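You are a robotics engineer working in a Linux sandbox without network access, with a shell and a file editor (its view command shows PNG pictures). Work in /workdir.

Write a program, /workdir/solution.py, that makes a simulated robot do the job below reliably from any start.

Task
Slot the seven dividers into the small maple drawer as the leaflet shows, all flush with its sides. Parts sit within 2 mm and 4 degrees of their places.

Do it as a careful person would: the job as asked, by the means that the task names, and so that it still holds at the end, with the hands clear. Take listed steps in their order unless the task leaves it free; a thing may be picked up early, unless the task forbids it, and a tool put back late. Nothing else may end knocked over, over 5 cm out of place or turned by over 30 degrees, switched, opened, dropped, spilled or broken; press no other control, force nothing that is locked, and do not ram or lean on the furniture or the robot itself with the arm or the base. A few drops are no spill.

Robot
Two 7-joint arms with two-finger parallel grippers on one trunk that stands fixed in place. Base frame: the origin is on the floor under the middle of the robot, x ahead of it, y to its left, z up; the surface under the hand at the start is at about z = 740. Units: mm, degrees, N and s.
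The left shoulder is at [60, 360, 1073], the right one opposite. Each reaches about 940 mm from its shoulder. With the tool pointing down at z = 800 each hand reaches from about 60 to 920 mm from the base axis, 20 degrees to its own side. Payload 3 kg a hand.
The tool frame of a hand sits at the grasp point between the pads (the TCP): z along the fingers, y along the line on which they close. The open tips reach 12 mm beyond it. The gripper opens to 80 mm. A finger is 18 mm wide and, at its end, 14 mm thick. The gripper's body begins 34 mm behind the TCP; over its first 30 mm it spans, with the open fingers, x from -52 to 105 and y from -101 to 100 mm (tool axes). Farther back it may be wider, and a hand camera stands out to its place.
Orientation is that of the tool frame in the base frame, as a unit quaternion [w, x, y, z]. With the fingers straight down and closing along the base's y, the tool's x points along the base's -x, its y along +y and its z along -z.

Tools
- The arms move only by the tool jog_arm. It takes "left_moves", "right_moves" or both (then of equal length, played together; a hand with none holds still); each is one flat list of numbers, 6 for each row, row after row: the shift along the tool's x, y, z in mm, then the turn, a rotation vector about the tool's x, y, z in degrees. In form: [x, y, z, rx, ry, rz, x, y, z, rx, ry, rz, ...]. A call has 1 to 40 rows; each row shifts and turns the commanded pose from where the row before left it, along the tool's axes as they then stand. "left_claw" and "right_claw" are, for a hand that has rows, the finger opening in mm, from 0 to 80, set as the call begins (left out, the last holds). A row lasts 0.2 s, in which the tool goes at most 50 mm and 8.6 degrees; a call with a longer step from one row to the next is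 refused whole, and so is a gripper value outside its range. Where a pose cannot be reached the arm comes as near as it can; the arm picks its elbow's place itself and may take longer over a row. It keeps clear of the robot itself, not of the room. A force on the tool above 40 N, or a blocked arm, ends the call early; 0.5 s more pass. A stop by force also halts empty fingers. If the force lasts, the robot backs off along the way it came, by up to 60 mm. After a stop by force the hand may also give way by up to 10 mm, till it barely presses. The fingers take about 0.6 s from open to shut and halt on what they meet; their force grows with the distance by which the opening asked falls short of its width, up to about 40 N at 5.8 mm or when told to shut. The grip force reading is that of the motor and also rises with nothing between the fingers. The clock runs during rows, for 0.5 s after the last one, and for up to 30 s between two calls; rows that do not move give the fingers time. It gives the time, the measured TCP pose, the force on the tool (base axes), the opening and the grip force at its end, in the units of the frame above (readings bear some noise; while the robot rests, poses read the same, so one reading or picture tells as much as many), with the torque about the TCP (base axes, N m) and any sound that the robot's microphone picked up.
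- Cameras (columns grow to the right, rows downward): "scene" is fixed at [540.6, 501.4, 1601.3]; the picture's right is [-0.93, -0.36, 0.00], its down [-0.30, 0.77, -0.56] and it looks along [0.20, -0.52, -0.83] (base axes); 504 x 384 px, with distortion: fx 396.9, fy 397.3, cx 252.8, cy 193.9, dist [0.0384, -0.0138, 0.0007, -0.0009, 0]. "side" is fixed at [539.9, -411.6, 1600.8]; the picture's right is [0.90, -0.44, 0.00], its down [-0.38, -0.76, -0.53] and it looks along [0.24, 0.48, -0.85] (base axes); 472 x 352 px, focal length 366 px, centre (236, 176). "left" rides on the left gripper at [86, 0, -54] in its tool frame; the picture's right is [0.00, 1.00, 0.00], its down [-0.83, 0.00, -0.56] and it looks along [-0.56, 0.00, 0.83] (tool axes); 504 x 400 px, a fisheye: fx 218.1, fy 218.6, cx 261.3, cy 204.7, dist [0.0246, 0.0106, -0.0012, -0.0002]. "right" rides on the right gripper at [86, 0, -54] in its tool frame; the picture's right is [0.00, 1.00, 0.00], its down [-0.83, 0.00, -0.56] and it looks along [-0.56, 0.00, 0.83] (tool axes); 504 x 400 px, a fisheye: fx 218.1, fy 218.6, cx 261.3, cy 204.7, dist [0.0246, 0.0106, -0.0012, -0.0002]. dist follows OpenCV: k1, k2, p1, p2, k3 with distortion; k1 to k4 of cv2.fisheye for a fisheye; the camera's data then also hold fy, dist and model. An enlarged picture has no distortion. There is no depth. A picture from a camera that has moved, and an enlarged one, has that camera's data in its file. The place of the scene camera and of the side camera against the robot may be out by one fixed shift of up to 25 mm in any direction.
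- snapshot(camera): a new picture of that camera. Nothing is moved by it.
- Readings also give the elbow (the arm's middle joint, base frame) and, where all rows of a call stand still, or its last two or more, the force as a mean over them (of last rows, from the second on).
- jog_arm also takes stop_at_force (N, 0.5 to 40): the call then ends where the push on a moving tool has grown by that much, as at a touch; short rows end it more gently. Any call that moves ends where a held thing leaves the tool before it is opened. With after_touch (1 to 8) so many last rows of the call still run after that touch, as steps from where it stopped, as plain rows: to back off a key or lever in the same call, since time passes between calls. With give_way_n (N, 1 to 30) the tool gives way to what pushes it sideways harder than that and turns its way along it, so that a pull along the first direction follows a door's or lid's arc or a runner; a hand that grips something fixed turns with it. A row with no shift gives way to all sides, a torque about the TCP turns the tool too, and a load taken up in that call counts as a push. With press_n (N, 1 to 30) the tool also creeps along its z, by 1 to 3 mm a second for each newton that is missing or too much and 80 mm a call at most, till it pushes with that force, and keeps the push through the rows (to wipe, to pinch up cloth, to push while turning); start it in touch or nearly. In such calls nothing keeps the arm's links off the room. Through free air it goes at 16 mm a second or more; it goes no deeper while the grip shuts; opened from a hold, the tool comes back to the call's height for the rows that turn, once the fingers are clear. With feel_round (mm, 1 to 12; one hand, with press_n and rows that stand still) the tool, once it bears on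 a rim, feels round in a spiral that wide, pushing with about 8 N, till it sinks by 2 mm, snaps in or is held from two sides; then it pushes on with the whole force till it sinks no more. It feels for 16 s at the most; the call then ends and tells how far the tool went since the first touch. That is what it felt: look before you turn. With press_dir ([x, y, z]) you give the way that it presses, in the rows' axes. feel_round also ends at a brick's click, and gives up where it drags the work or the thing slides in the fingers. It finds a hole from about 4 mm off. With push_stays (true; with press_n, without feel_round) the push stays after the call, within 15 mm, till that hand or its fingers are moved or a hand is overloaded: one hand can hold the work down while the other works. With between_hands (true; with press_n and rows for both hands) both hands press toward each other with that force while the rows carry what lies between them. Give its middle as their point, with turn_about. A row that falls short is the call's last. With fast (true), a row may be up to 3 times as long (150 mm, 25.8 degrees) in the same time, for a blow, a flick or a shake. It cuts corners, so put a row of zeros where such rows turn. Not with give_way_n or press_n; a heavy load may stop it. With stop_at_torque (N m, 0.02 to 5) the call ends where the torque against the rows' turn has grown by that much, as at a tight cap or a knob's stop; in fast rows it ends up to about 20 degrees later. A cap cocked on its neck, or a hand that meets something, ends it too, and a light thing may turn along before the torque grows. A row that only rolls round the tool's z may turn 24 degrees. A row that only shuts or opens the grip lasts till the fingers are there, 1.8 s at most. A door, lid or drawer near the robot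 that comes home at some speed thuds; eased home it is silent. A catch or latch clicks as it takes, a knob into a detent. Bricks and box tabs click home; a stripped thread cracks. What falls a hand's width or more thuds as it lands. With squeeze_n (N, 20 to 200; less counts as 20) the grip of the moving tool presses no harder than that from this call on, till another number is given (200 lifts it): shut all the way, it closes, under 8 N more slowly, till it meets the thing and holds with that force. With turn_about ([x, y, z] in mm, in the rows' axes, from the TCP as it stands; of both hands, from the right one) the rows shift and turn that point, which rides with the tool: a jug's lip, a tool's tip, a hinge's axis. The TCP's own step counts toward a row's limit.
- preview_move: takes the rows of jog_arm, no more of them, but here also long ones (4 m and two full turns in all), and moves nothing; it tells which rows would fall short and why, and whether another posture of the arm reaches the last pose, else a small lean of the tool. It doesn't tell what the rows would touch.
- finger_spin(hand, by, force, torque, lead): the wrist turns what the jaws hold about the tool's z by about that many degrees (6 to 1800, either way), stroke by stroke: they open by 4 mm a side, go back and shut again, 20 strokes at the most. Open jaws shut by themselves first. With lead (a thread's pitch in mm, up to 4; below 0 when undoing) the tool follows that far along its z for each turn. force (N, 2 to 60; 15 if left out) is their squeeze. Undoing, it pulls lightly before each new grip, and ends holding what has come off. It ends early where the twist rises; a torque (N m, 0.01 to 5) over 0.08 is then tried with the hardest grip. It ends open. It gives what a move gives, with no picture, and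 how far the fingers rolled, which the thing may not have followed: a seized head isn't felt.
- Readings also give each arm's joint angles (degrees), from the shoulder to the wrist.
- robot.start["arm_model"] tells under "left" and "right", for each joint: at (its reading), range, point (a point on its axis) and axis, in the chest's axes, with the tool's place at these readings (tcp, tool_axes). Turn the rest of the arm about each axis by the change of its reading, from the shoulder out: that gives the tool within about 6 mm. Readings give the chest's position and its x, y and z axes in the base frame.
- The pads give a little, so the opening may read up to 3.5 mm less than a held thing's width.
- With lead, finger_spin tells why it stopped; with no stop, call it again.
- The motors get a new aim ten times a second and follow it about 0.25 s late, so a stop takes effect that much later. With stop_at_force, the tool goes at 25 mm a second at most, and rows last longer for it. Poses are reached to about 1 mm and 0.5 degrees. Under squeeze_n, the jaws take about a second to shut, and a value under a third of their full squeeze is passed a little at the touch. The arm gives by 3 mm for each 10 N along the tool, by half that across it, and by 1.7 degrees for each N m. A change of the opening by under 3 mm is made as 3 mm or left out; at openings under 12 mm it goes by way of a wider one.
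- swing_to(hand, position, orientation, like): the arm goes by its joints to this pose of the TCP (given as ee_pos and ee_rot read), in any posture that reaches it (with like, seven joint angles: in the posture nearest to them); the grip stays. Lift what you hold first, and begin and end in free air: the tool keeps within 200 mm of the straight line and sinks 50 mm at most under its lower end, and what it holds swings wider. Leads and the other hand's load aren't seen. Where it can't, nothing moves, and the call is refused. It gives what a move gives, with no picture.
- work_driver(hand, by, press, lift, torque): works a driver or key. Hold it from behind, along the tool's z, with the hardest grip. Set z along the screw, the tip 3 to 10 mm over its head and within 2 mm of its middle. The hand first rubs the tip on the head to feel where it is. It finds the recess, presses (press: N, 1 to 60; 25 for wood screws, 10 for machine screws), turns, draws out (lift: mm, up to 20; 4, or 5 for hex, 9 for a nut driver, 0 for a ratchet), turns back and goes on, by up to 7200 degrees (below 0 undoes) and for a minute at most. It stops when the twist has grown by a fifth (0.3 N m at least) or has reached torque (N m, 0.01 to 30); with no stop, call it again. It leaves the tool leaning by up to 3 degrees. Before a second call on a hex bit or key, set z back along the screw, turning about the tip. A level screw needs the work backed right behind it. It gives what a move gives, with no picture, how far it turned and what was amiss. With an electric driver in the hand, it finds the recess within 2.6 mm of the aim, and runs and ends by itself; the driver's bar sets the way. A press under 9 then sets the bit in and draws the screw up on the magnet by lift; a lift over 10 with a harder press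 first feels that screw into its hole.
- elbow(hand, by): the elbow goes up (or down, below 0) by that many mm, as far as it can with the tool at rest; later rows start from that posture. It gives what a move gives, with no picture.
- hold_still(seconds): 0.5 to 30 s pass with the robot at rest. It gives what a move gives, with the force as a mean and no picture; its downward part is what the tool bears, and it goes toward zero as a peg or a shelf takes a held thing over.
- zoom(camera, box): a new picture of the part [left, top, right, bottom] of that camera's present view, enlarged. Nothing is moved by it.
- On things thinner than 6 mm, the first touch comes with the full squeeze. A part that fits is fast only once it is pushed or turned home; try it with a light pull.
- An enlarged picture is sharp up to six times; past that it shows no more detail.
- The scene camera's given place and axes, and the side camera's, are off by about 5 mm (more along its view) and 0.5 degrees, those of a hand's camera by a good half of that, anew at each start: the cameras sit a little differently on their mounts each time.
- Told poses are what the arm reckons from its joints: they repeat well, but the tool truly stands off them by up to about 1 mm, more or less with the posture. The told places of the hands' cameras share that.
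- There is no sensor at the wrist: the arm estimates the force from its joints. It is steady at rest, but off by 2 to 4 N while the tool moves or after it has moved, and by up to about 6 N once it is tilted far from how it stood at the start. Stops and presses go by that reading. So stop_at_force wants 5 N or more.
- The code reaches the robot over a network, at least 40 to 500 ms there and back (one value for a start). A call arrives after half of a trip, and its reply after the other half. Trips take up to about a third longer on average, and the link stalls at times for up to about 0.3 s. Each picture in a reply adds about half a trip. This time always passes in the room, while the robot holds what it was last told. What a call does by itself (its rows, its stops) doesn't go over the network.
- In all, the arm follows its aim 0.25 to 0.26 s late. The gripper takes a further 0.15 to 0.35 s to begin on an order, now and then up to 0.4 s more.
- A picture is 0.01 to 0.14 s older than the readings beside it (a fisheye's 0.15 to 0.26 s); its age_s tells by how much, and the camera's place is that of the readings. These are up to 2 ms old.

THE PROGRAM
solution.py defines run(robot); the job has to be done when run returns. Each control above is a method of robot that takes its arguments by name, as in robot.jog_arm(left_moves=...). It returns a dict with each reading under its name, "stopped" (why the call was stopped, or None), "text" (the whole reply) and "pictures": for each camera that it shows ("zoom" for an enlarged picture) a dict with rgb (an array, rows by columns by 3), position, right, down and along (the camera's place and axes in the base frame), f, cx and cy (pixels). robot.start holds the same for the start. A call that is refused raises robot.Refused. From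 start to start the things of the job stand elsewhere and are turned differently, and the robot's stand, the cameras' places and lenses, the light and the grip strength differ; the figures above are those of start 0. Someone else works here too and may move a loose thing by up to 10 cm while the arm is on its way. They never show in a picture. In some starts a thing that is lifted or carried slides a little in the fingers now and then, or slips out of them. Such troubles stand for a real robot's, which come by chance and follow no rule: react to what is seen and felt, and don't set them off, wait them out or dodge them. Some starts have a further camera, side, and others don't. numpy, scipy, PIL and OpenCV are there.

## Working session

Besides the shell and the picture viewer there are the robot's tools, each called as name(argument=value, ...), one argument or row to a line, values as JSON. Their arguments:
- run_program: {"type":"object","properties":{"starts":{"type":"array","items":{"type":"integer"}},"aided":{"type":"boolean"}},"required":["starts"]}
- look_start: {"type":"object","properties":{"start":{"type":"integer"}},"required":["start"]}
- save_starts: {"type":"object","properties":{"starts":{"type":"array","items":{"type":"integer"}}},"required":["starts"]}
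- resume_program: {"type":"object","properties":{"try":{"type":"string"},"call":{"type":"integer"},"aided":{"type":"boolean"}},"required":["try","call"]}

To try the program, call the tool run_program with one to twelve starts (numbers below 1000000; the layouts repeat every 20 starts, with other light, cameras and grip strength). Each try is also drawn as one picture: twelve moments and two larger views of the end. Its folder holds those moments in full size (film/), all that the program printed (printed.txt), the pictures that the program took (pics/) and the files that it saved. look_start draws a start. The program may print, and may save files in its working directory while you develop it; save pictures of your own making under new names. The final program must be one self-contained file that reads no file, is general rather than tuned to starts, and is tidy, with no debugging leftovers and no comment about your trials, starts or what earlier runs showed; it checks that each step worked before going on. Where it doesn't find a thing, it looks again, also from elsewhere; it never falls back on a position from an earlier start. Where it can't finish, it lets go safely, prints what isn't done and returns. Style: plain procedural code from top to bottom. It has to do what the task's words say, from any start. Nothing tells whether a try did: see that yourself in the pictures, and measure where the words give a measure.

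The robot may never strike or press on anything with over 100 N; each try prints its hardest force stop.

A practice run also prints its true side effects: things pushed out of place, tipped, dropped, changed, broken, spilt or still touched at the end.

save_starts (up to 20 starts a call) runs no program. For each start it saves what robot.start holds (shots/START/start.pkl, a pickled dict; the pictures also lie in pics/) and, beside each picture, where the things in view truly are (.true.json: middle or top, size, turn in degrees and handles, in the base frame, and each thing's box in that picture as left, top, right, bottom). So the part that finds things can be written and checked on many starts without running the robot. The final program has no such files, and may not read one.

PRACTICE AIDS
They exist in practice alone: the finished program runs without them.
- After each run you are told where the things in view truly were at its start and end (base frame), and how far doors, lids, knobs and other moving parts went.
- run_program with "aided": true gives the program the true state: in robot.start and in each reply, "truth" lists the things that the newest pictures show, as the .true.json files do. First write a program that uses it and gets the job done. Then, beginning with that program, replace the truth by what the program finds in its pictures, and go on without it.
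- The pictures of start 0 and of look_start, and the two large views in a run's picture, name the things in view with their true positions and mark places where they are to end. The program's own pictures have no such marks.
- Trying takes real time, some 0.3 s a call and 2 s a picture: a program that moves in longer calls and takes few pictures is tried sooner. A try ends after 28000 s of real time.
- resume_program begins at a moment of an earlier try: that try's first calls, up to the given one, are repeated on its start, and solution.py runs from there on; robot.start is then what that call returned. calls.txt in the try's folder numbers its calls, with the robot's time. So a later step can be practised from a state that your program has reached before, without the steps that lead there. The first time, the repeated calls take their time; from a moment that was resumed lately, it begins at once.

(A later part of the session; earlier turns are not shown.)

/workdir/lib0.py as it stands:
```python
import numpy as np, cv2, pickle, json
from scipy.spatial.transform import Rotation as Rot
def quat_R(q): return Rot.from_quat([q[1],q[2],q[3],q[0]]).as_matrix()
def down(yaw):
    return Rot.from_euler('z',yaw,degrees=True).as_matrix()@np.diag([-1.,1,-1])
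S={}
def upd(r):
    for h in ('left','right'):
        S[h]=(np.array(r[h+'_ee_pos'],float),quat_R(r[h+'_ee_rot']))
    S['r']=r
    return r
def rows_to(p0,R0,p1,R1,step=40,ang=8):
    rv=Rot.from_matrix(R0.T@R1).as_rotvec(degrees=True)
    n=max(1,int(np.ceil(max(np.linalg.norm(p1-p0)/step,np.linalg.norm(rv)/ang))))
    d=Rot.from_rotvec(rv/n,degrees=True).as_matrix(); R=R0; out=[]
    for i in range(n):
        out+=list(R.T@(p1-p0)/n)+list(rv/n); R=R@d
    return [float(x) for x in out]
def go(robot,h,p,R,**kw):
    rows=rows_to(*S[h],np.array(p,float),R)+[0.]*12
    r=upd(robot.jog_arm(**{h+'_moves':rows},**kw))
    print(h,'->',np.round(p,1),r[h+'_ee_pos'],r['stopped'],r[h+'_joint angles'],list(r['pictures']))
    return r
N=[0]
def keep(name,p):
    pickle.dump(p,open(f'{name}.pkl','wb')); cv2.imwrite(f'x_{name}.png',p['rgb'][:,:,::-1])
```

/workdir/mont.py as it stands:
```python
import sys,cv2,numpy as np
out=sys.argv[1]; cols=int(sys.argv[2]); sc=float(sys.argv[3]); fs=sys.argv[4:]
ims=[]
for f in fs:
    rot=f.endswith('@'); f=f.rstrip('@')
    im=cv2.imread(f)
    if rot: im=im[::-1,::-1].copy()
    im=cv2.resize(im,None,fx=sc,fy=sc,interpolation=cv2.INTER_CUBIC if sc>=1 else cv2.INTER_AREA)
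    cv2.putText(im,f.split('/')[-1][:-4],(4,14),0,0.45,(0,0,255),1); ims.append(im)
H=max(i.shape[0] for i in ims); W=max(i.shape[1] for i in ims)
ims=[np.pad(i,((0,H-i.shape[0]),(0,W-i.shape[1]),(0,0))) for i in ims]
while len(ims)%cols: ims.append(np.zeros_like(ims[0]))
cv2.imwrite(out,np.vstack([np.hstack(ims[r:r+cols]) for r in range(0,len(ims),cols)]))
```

View /workdir/tmp/a.png

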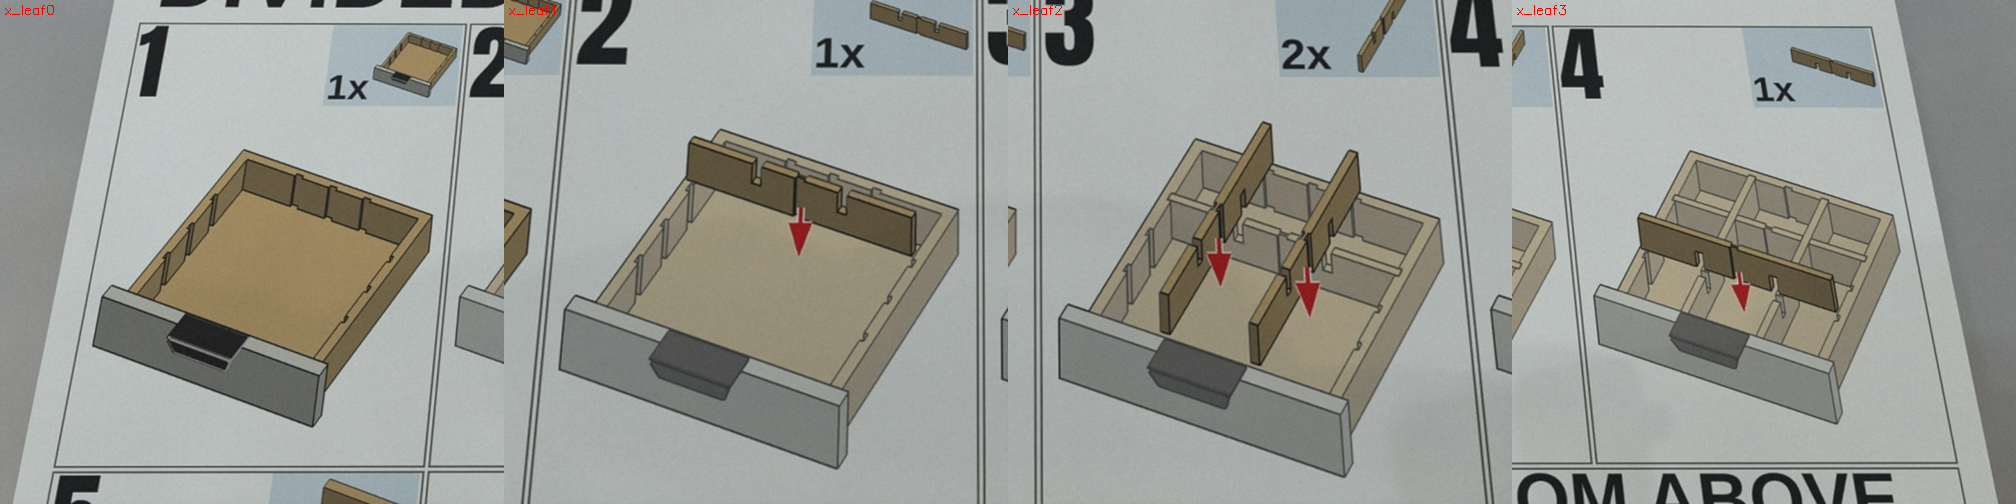

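View /workdir/tmp/b.png

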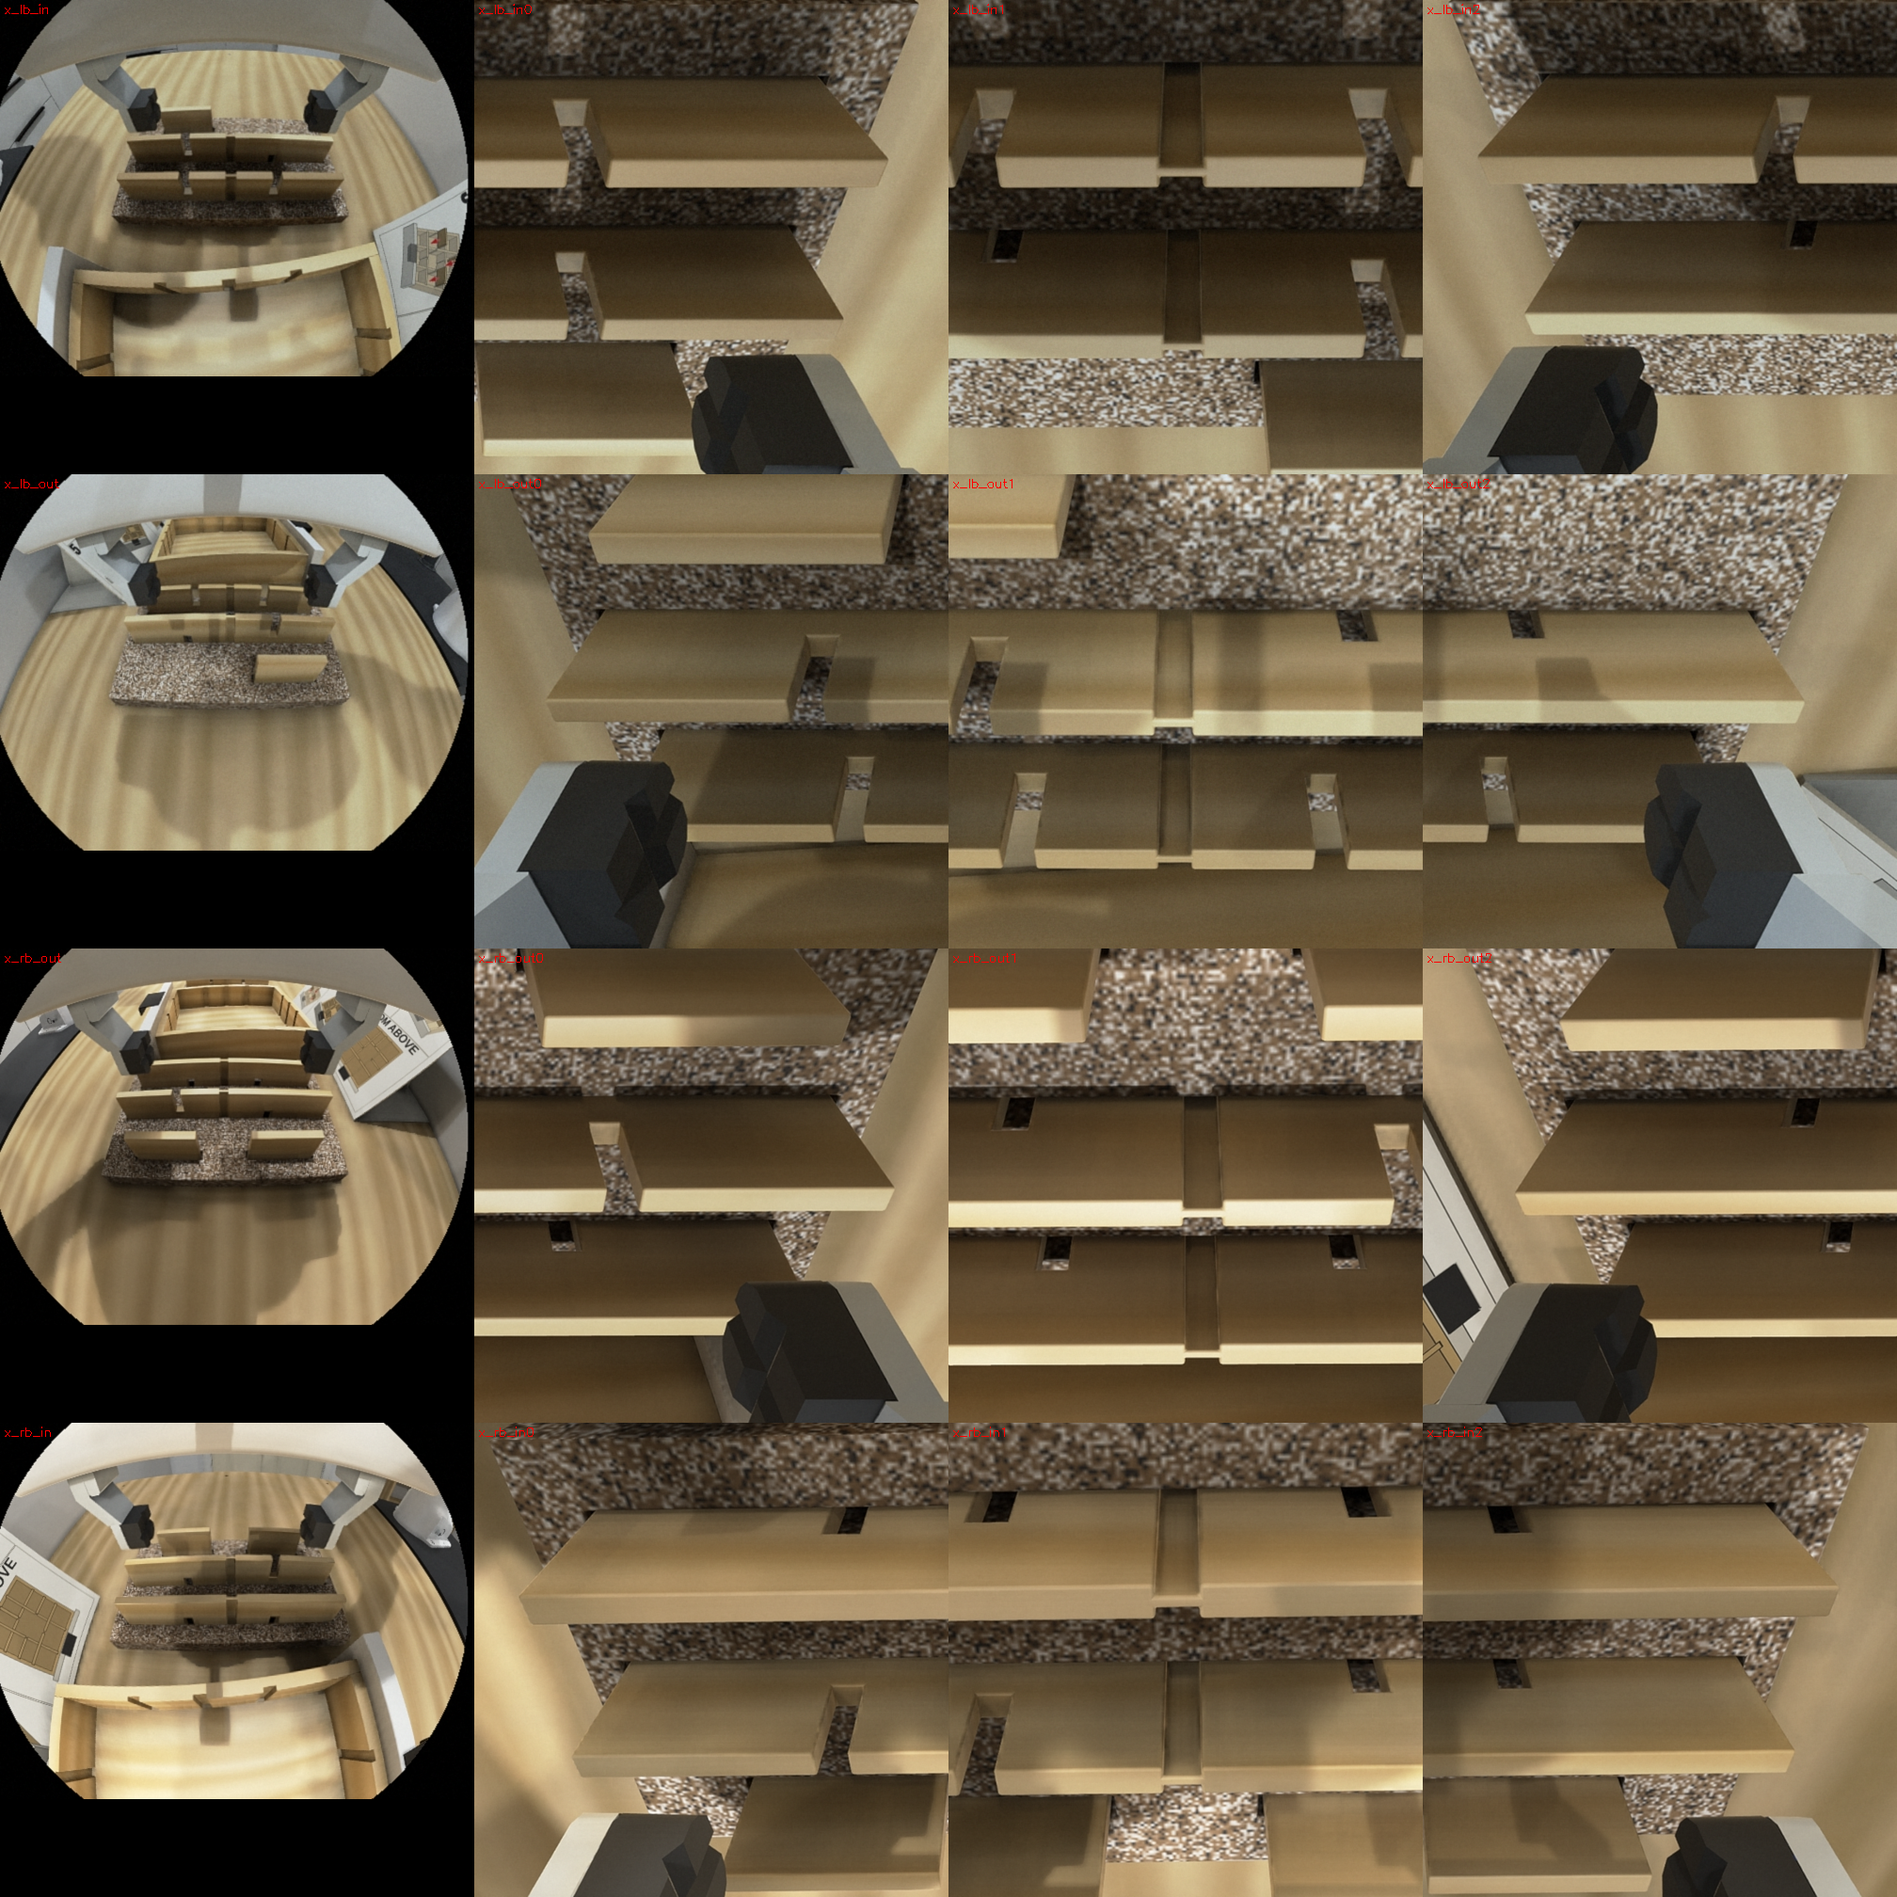

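```bash
cd /workdir; cat >> lib0.py <<'EOF'
def px(p,X):
    d=np.array(X,float)-p['position']; v=np.array([d@p['right'],d@p['down'],d@p['along']])
    r=np.hypot(v[0],v[1]); th=np.arctan2(r,v[2]); k=p['dist']
    td=th*(1+k[0]*th**2+k[1]*th**4+k[2]*th**6+k[3]*th**8)
    return np.array([p['cx']+p['f']*td*v[0]/r,p['cy']+p['fy']*td*v[1]/r])
def keep(name,p,h=None):
    p=dict(p); p['hand']=h; p['tool']=S.get(h)
    pickle.dump(p,open(f'{name}.pkl','wb')); cv2.imwrite(f'x_{name}.png',p['rgb'][:,:,::-1])
def zoom_box(robot,h,b,name):
    try:
        r=robot.zoom(camera=h,box=b); keep(name,r['pictures']['zoom'],h)
    except robot.Refused as e: print(name,b,e)
def zoom_at(robot,h,p,X,half,name):
    u=px(p,X); zoom_box(robot,h,[int(u[0]-half),int(u[1]-half),int(u[0]+half),int(u[1]+half)],name)
def snap(robot,h,name):
    p=robot.snapshot(camera=h)['pictures'][h]; keep(name,p,h); return p
EOF
cat lib0.py > solution.py; cat >> solution.py <<'EOF'
def run(robot):
    upd(robot.start)
    r=go(robot,'right',[560,-300,1050],down(0))
    r=go(robot,'left',[600,146,1000],down(0))
    k=0
    for yaw,z in ((0,990),(0,900),(80,900),(0,900),(-90,900),(-180,900)):
        r=go(robot,'left',[606,146,z]+down(yaw)@[-30,0,0],down(yaw))
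        k+=1
        if k==4: continue
        p=snap(robot,'left',f'd{k}')
        c=np.array([606,148,805.]); R=down(yaw)
        for i,(a,b) in enumerate([(-110,-60),(-110,60),(-30,-115),(-30,115),(40,-115),(40,115)]):
            zoom_at(robot,'left',p,c+R@[a,b,0],50 if z<950 else 42,f'd{k}_{i}')
    r=go(robot,'left',[606,146,900],down(-90))
    r=go(robot,'left',[606,146,900],down(0))
    def step(row,n=1,pad=2):
        r=upd(robot.jog_arm(left_moves=list(row)*n+[0.]*6*pad))
        print(row,n,r['left_ee_pos'],r['left_ee_rot'],r['left_contact_force'],r.get('left_mean force'),r['t'])
    for i in range(3): step([0]*6)
    for i in range(5): step([0,0.3,0,0,0,0])
    for i in range(5): step([0,-0.3,0,0,0,0])
    for i in range(4): step([0.3,0,0,0,0,0])
    for i in range(4): step([-0.3,0,0,0,0,0])
    for i in range(5): step([0,0,3,0,0,0])
    step([0,0,-15,0,0,0]); step([0,0,15,0,0,0]); step([0,0,-15,0,0,0])
    for i in range(4): step([0,0,0,0,0,0.2])
    for i in range(4): step([0,0,0,0,0,-0.2])
    print(robot.preview_move(left_moves=[-300,0,100,0,0,0]))
EOF
```

```text
(no output)
```

run_program(
  starts=[16],
)

```text
start 16: the program ran to its end; ended at 75 s after 83 calls; force stops 0; side effects: none; picture: runs/004_start16/film.png
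truly, at the start (base frame, mm): small maple drawer middle [583.0, 146.0, 782.0], turned -84.0 degrees; cross divider middle [595.0, 360.0, 773.0], turned 0.0 degrees; long divider middle [595.0, 415.0, 773.0], turned 0.0 degrees; long divider middle [592.0, -111.0, 773.0], turned 0.0 degrees; cross divider middle [591.0, -56.0, 773.0], turned 0.0 degrees; short divider middle [535.0, 470.0, 773.0], turned 0.0 degrees; short divider middle [532.0, -166.0, 773.0], turned 0.0 degrees; short divider middle [652.0, -165.0, 773.0], turned 0.0 degrees; right divider board middle [592.0, -111.0, 751.0], turned -90.0 degrees; left divider board middle [595.0, 415.0, 751.0], turned -90.0 degrees; drawer leaflet middle [873.0, 107.0, 873.0], turned -89.0 degrees
truly, at the end (base frame, mm): small maple drawer middle [583.0, 146.0, 782.0], turned -84.0 degrees; cross divider middle [595.0, 360.0, 773.0], turned 0.0 degrees; long divider middle [595.0, 415.0, 773.0], turned 0.0 degrees; long divider middle [592.0, -111.0, 773.0], turned 0.0 degrees; cross divider middle [591.0, -56.0, 773.0], turned 0.0 degrees; short divider middle [535.0, 470.0, 773.0], turned 0.0 degrees; short divider middle [532.0, -166.0, 773.0], turned 0.0 degrees; short divider middle [652.0, -165.0, 773.0], turned 0.0 degrees; drawer leaflet middle [873.0, 107.0, 873.0], turned -89.0 degrees; right divider board middle [592.0, -111.0, 751.0], turned -90.0 degrees; left divider board middle [595.0, 415.0, 751.0], turned -90.0 degrees
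146.0, 900.2] [0.0, 0.003, 1.0, 0.0] [1.3, 0.4, -0.9] [1.48, 0.17, -0.87] 52.2
[-0.3, 0, 0, 0, 0, 0] 1 [605.4, 146.0, 900.2] [0.0, 0.003, 1.0, 0.0] [1.4, 0.3, -0.8] [1.48, 0.22, -0.86] 53.4
[-0.3, 0, 0, 0, 0, 0] 1 [605.4, 146.0, 900.2] [0.0, 0.003, 1.0, 0.0] [1.6, 0.1, -0.8] [1.49, 0.21, -0.84] 54.5
[-0.3, 0, 0, 0, 0, 0] 1 [606.5, 146.3, 900.4] [0.0, 0.003, 1.0, 0.0] [1.0, 0.1, 0.1] [1.13, 0.19, 0.17] 55.7
[0, 0, 3, 0, 0, 0] 1 [606.4, 146.4, 897.1] [0.0, 0.003, 1.0, 0.0] [0.8, 0.6, 0.0] [0.82, 0.44, 0.22] 56.9
[0, 0, 3, 0, 0, 0] 1 [606.4, 146.1, 894.3] [0.0, 0.003, 1.0, 0.0] [0.8, 1.0, 0.2] [0.87, 1.1, 0.22] 58.1
[0, 0, 3, 0, 0, 0] 1 [606.4, 146.5, 891.1] [0.0, 0.003, 1.0, 0.0] [1.4, -0.4, 1.2] [1.14, -0.56, 1.02] 59.2
[0, 0, 3, 0, 0, 0] 1 [606.3, 146.4, 888.3] [0.0, 0.003, 1.0, 0.0] [0.7, -0.1, 0.8] [0.78, -0.14, 0.66] 60.4
[0, 0, 3, 0, 0, 0] 1 [606.4, 146.3, 884.8] [0.0, 0.003, 1.0, 0.0] [0.5, 1.0, 0.7] [0.76, 0.78, 0.77] 61.6
[0, 0, -15, 0, 0, 0] 1 [606.2, 146.1, 900.3] [0.0, 0.003, 1.0, 0.0] [2.1, -0.5, -1.7] [1.52, -0.5, -1.52] 62.8
[0, 0, 15, 0, 0, 0] 1 [606.3, 146.1, 885.2] [0.0, 0.003, 1.0, 0.0] [1.5, 0.5, 0.3] [1.41, 0.53, 0.46] 64.0
[0, 0, -15, 0, 0, 0] 1 [606.3, 145.9, 900.3] [0.0, 0.003, 1.0, 0.0] [2.0, 0.4, -2.1] [1.57, 0.52, -2.08] 65.2
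[0, 0, 0, 0, 0, 0.2] 1 [606.3, 145.9, 900.2] [0.0, 0.003, 1.0, 0.0] [2.0, 0.5, -2.2] [1.86, 0.44, -2.21] 66.3
[0, 0, 0, 0, 0, 0.2] 1 [606.3, 145.9, 900.2] [0.0, 0.003, 1.0, 0.0] [1.8, 0.4, -2.4] [1.85, 0.47, -2.24] 67.5
[0, 0, 0, 0, 0, 0.2] 1 [606.4, 145.9, 900.2] [0.0, 0.007, 1.0, 0.0] [0.7, 0.9, -2.1] [1.03, 0.8, -1.98] 68.7
[0, 0, 0, 0, 0, 0.2] 1 [606.4, 145.9, 900.2] [0.0, 0.007, 1.0, 0.0] [1.0, 0.8, -2.0] [1.04, 0.82, -1.98] 69.9
[0, 0, 0, 0, 0, -0.2] 1 [606.3, 145.9, 900.2] [0.0, 0.007, 1.0, 0.0] [0.8, 0.8, -1.8] [1.02, 0.86, -1.99] 71.0
[0, 0, 0, 0, 0, -0.2] 1 [606.4, 145.9, 900.2] [0.0, 0.007, 1.0, 0.0] [1.2, 0.8, -2.0] [1.03, 0.84, -2.01] 72.2
[0, 0, 0, 0, 0, -0.2] 1 [606.4, 145.9, 900.2] [0.0, 0.003, 1.0, 0.0] [1.0, 0.8, -1.7] [0.88, 0.67, -1.72] 73.4
[0, 0, 0, 0, 0, -0.2] 1 [606.4, 145.9, 900.2] [0.0, 0.003, 1.0, 0.0] [1.0, 0.7, -1.8] [0.94, 0.63, -1.71] 74.6
{'stopped': None, 'text': 'left hand would fall short: row 1 (row 1: the arm is stretched; short by 73.0 mm and 0.0 degrees; no clear posture reaches the last pose from here)', 'left hand would fall short': 'row 1 (row 1: the arm is stretched; short by 73.0 mm and 0.0 degrees; no clear posture reaches the last pose from here)', 'pictures': {}}
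```

```bash
cd /workdir; cat runs/004_start16/printed.txt
```

```text
right -> [ 560 -300 1050] [559.7, -300.3, 1050.1] None [7.9, -6.2, -1.0, 129.0, -0.1, 57.2, 6.9] []
left -> [ 600  146 1000] [600.2, 146.3, 1000.0] None [12.1, 10.1, 9.8, 116.7, -2.1, 53.4, 23.0] []
left -> [636. 146. 990.] [636.2, 146.0, 989.6] None [11.8, 16.3, 9.2, 109.6, -3.2, 54.4, 22.4] []
left -> [636. 146. 900.] [635.7, 146.2, 900.1] None [12.5, 23.9, 8.3, 112.9, -4.9, 43.6, 23.6] []
left -> [611.2 175.5 900. ] [611.1, 175.1, 900.5] None [23.1, 19.0, -4.6, 120.4, 2.1, 40.7, 96.9] []
left -> [636. 146. 900.] [636.5, 146.4, 899.4] None [12.8, 23.9, 7.9, 113.0, -4.6, 43.2, 23.6] []
left -> [606. 116. 900.] [605.6, 115.8, 900.2] None [1.3, 23.3, 23.6, 116.1, -12.9, 43.5, -57.4] []
left -> [576. 146. 900.] [575.8, 146.0, 900.6] None [-16.5, 20.2, 39.2, 125.0, -20.0, 40.5, -143.6] []
left -> [606 146 900] [606.0, 145.8, 899.2] None [-1.2, 21.6, 23.2, 118.8, -12.3, 42.1, -60.3] []
left -> [606 146 900] [606.3, 145.9, 900.2] None [12.6, 20.0, 9.0, 119.2, -4.6, 41.1, 24.3] []
[0, 0, 0, 0, 0, 0] 1 [606.3, 145.9, 900.2] [0.0, 0.003, 1.0, 0.0] [2.0, -0.1, -0.8] [2.12, -0.07, -0.85] 32.1
[0, 0, 0, 0, 0, 0] 1 [606.3, 145.9, 900.2] [0.0, 0.003, 1.0, 0.0] [2.2, 0.0, -0.8] [2.12, -0.1, -0.86] 33.2
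[0, 0, 0, 0, 0, 0] 1 [606.3, 145.9, 900.2] [0.0, 0.003, 1.0, 0.0] [2.2, -0.2, -0.7] [2.11, -0.13, -0.82] 34.4
[0, 0.3, 0, 0, 0, 0] 1 [606.3, 145.9, 900.2] [0.0, 0.003, 1.0, 0.0] [2.1, -0.1, -0.8] [2.14, -0.11, -0.81] 35.6
[0, 0.3, 0, 0, 0, 0] 1 [606.3, 145.9, 900.2] [0.0, 0.003, 1.0, 0.0] [2.4, 0.0, -0.9] [2.19, -0.13, -0.83] 36.8
[0, 0.3, 0, 0, 0, 0] 1 [606.6, 147.4, 900.1] [0.0, 0.003, 1.0, 0.0] [1.6, -0.2, -0.1] [1.39, -0.1, -0.1] 38.0
[0, 0.3, 0, 0, 0, 0] 1 [606.6, 147.4, 900.0] [0.0, 0.003, 1.0, 0.0] [1.5, -0.1, 0.1] [1.4, -0.09, -0.09] 39.1
[0, 0.3, 0, 0, 0, 0] 1 [606.6, 147.4, 900.0] [0.0, 0.003, 1.0, 0.0] [1.6, -0.2, -0.2] [1.44, -0.12, -0.11] 40.3
[0, -0.3, 0, 0, 0, 0] 1 [606.6, 147.4, 900.0] [0.0, 0.003, 1.0, 0.0] [1.3, -0.1, 0.0] [1.42, -0.14, -0.11] 41.5
[0, -0.3, 0, 0, 0, 0] 1 [606.6, 147.4, 900.0] [0.0, 0.003, 1.0, 0.0] [1.4, -0.3, -0.4] [1.42, -0.12, -0.15] 42.7
[0, -0.3, 0, 0, 0, 0] 1 [606.6, 147.4, 900.0] [0.0, 0.003, 1.0, 0.0] [1.6, -0.1, -0.2] [1.42, -0.13, -0.15] 43.9
[0, -0.3, 0, 0, 0, 0] 1 [606.4, 146.5, 900.5] [0.0, 0.003, 1.0, 0.0] [1.6, 0.8, -1.3] [1.61, 0.81, -1.18] 45.1
[0, -0.3, 0, 0, 0, 0] 1 [606.4, 146.5, 900.5] [0.0, 0.003, 1.0, 0.0] [1.6, 0.7, -1.2] [1.59, 0.68, -1.23] 46.3
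[0.3, 0, 0, 0, 0, 0] 1 [606.4, 146.5, 900.5] [0.0, 0.003, 1.0, 0.0] [1.5, 0.7, -1.5] [1.57, 0.72, -1.25] 47.5
[0.3, 0, 0, 0, 0, 0] 1 [605.4, 146.0, 900.2] [0.0, 0.003, 1.0, 0.0] [1.3, 0.2, -0.9] [1.45, 0.26, -0.9] 48.6
[0.3, 0, 0, 0, 0, 0] 1 [605.4, 146.0, 900.2] [0.0, 0.003, 1.0, 0.0] [1.4, 0.3, -1.2] [1.5, 0.26, -0.91] 49.8
[0.3, 0, 0, 0, 0, 0] 1 [605.4, 146.0, 900.2] [0.0, 0.003, 1.0, 0.0] [1.5, 0.2, -0.9] [1.48, 0.22, -0.9] 51.0
[-0.3, 0, 0, 0, 0, 0] 1 [605.4, 146.0, 900.2] [0.0, 0.003, 1.0, 0.0] [1.3, 0.4, -0.9] [1.48, 0.17, -0.87] 52.2
[-0.3, 0, 0, 0, 0, 0] 1 [605.4, 146.0, 900.2] [0.0, 0.003, 1.0, 0.0] [1.4, 0.3, -0.8] [1.48, 0.22, -0.86] 53.4
[-0.3, 0, 0, 0, 0, 0] 1 [605.4, 146.0, 900.2] [0.0, 0.003, 1.0, 0.0] [1.6, 0.1, -0.8] [1.49, 0.21, -0.84] 54.5
[-0.3, 0, 0, 0, 0, 0] 1 [606.5, 146.3, 900.4] [0.0, 0.003, 1.0, 0.0] [1.0, 0.1, 0.1] [1.13, 0.19, 0.17] 55.7
[0, 0, 3, 0, 0, 0] 1 [606.4, 146.4, 897.1] [0.0, 0.003, 1.0, 0.0] [0.8, 0.6, 0.0] [0.82, 0.44, 0.22] 56.9
[0, 0, 3, 0, 0, 0] 1 [606.4, 146.1, 894.3] [0.0, 0.003, 1.0, 0.0] [0.8, 1.0, 0.2] [0.87, 1.1, 0.22] 58.1
[0, 0, 3, 0, 0, 0] 1 [606.4, 146.5, 891.1] [0.0, 0.003, 1.0, 0.0] [1.4, -0.4, 1.2] [1.14, -0.56, 1.02] 59.2
[0, 0, 3, 0, 0, 0] 1 [606.3, 146.4, 888.3] [0.0, 0.003, 1.0, 0.0] [0.7, -0.1, 0.8] [0.78, -0.14, 0.66] 60.4
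[0, 0, 3, 0, 0, 0] 1 [606.4, 146.3, 884.8] [0.0, 0.003, 1.0, 0.0] [0.5, 1.0, 0.7] [0.76, 0.78, 0.77] 61.6
[0, 0, -15, 0, 0, 0] 1 [606.2, 146.1, 900.3] [0.0, 0.003, 1.0, 0.0] [2.1, -0.5, -1.7] [1.52, -0.5, -1.52] 62.8
[0, 0, 15, 0, 0, 0] 1 [606.3, 146.1, 885.2] [0.0, 0.003, 1.0, 0.0] [1.5, 0.5, 0.3] [1.41, 0.53, 0.46] 64.0
[0, 0, -15, 0, 0, 0] 1 [606.3, 145.9, 900.3] [0.0, 0.003, 1.0, 0.0] [2.0, 0.4, -2.1] [1.57, 0.52, -2.08] 65.2
[0, 0, 0, 0, 0, 0.2] 1 [606.3, 145.9, 900.2] [0.0, 0.003, 1.0, 0.0] [2.0, 0.5, -2.2] [1.86, 0.44, -2.21] 66.3
[0, 0, 0, 0, 0, 0.2] 1 [606.3, 145.9, 900.2] [0.0, 0.003, 1.0, 0.0] [1.8, 0.4, -2.4] [1.85, 0.47, -2.24] 67.5
[0, 0, 0, 0, 0, 0.2] 1 [606.4, 145.9, 900.2] [0.0, 0.007, 1.0, 0.0] [0.7, 0.9, -2.1] [1.03, 0.8, -1.98] 68.7
[0, 0, 0, 0, 0, 0.2] 1 [606.4, 145.9, 900.2] [0.0, 0.007, 1.0, 0.0] [1.0, 0.8, -2.0] [1.04, 0.82, -1.98] 69.9
[0, 0, 0, 0, 0, -0.2] 1 [606.3, 145.9, 900.2] [0.0, 0.007, 1.0, 0.0] [0.8, 0.8, -1.8] [1.02, 0.86, -1.99] 71.0
[0, 0, 0, 0, 0, -0.2] 1 [606.4, 145.9, 900.2] [0.0, 0.007, 1.0, 0.0] [1.2, 0.8, -2.0] [1.03, 0.84, -2.01] 72.2
[0, 0, 0, 0, 0, -0.2] 1 [606.4, 145.9, 900.2] [0.0, 0.003, 1.0, 0.0] [1.0, 0.8, -1.7] [0.88, 0.67, -1.72] 73.4
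[0, 0, 0, 0, 0, -0.2] 1 [606.4, 145.9, 900.2] [0.0, 0.003, 1.0, 0.0] [1.0, 0.7, -1.8] [0.94, 0.63, -1.71] 74.6
{'stopped': None, 'text': 'left hand would fall short: row 1 (row 1: the arm is stretched; short by 73.0 mm and 0.0 degrees; no clear posture reaches the last pose from here)', 'left hand would fall short': 'row 1 (row 1: the arm is stretched; short by 73.0 mm and 0.0 degrees; no clear posture reaches the last pose from here)', 'pictures': {}}
```

```bash
cd /workdir; d=runs/004_start16; python3 mont.py tmp/a.png 4 0.9 $d/x_d2.png $d/x_d2_[0-5].png $d/x_d6.png $d/x_d6_[0145].png
```

```text
(no output)
```

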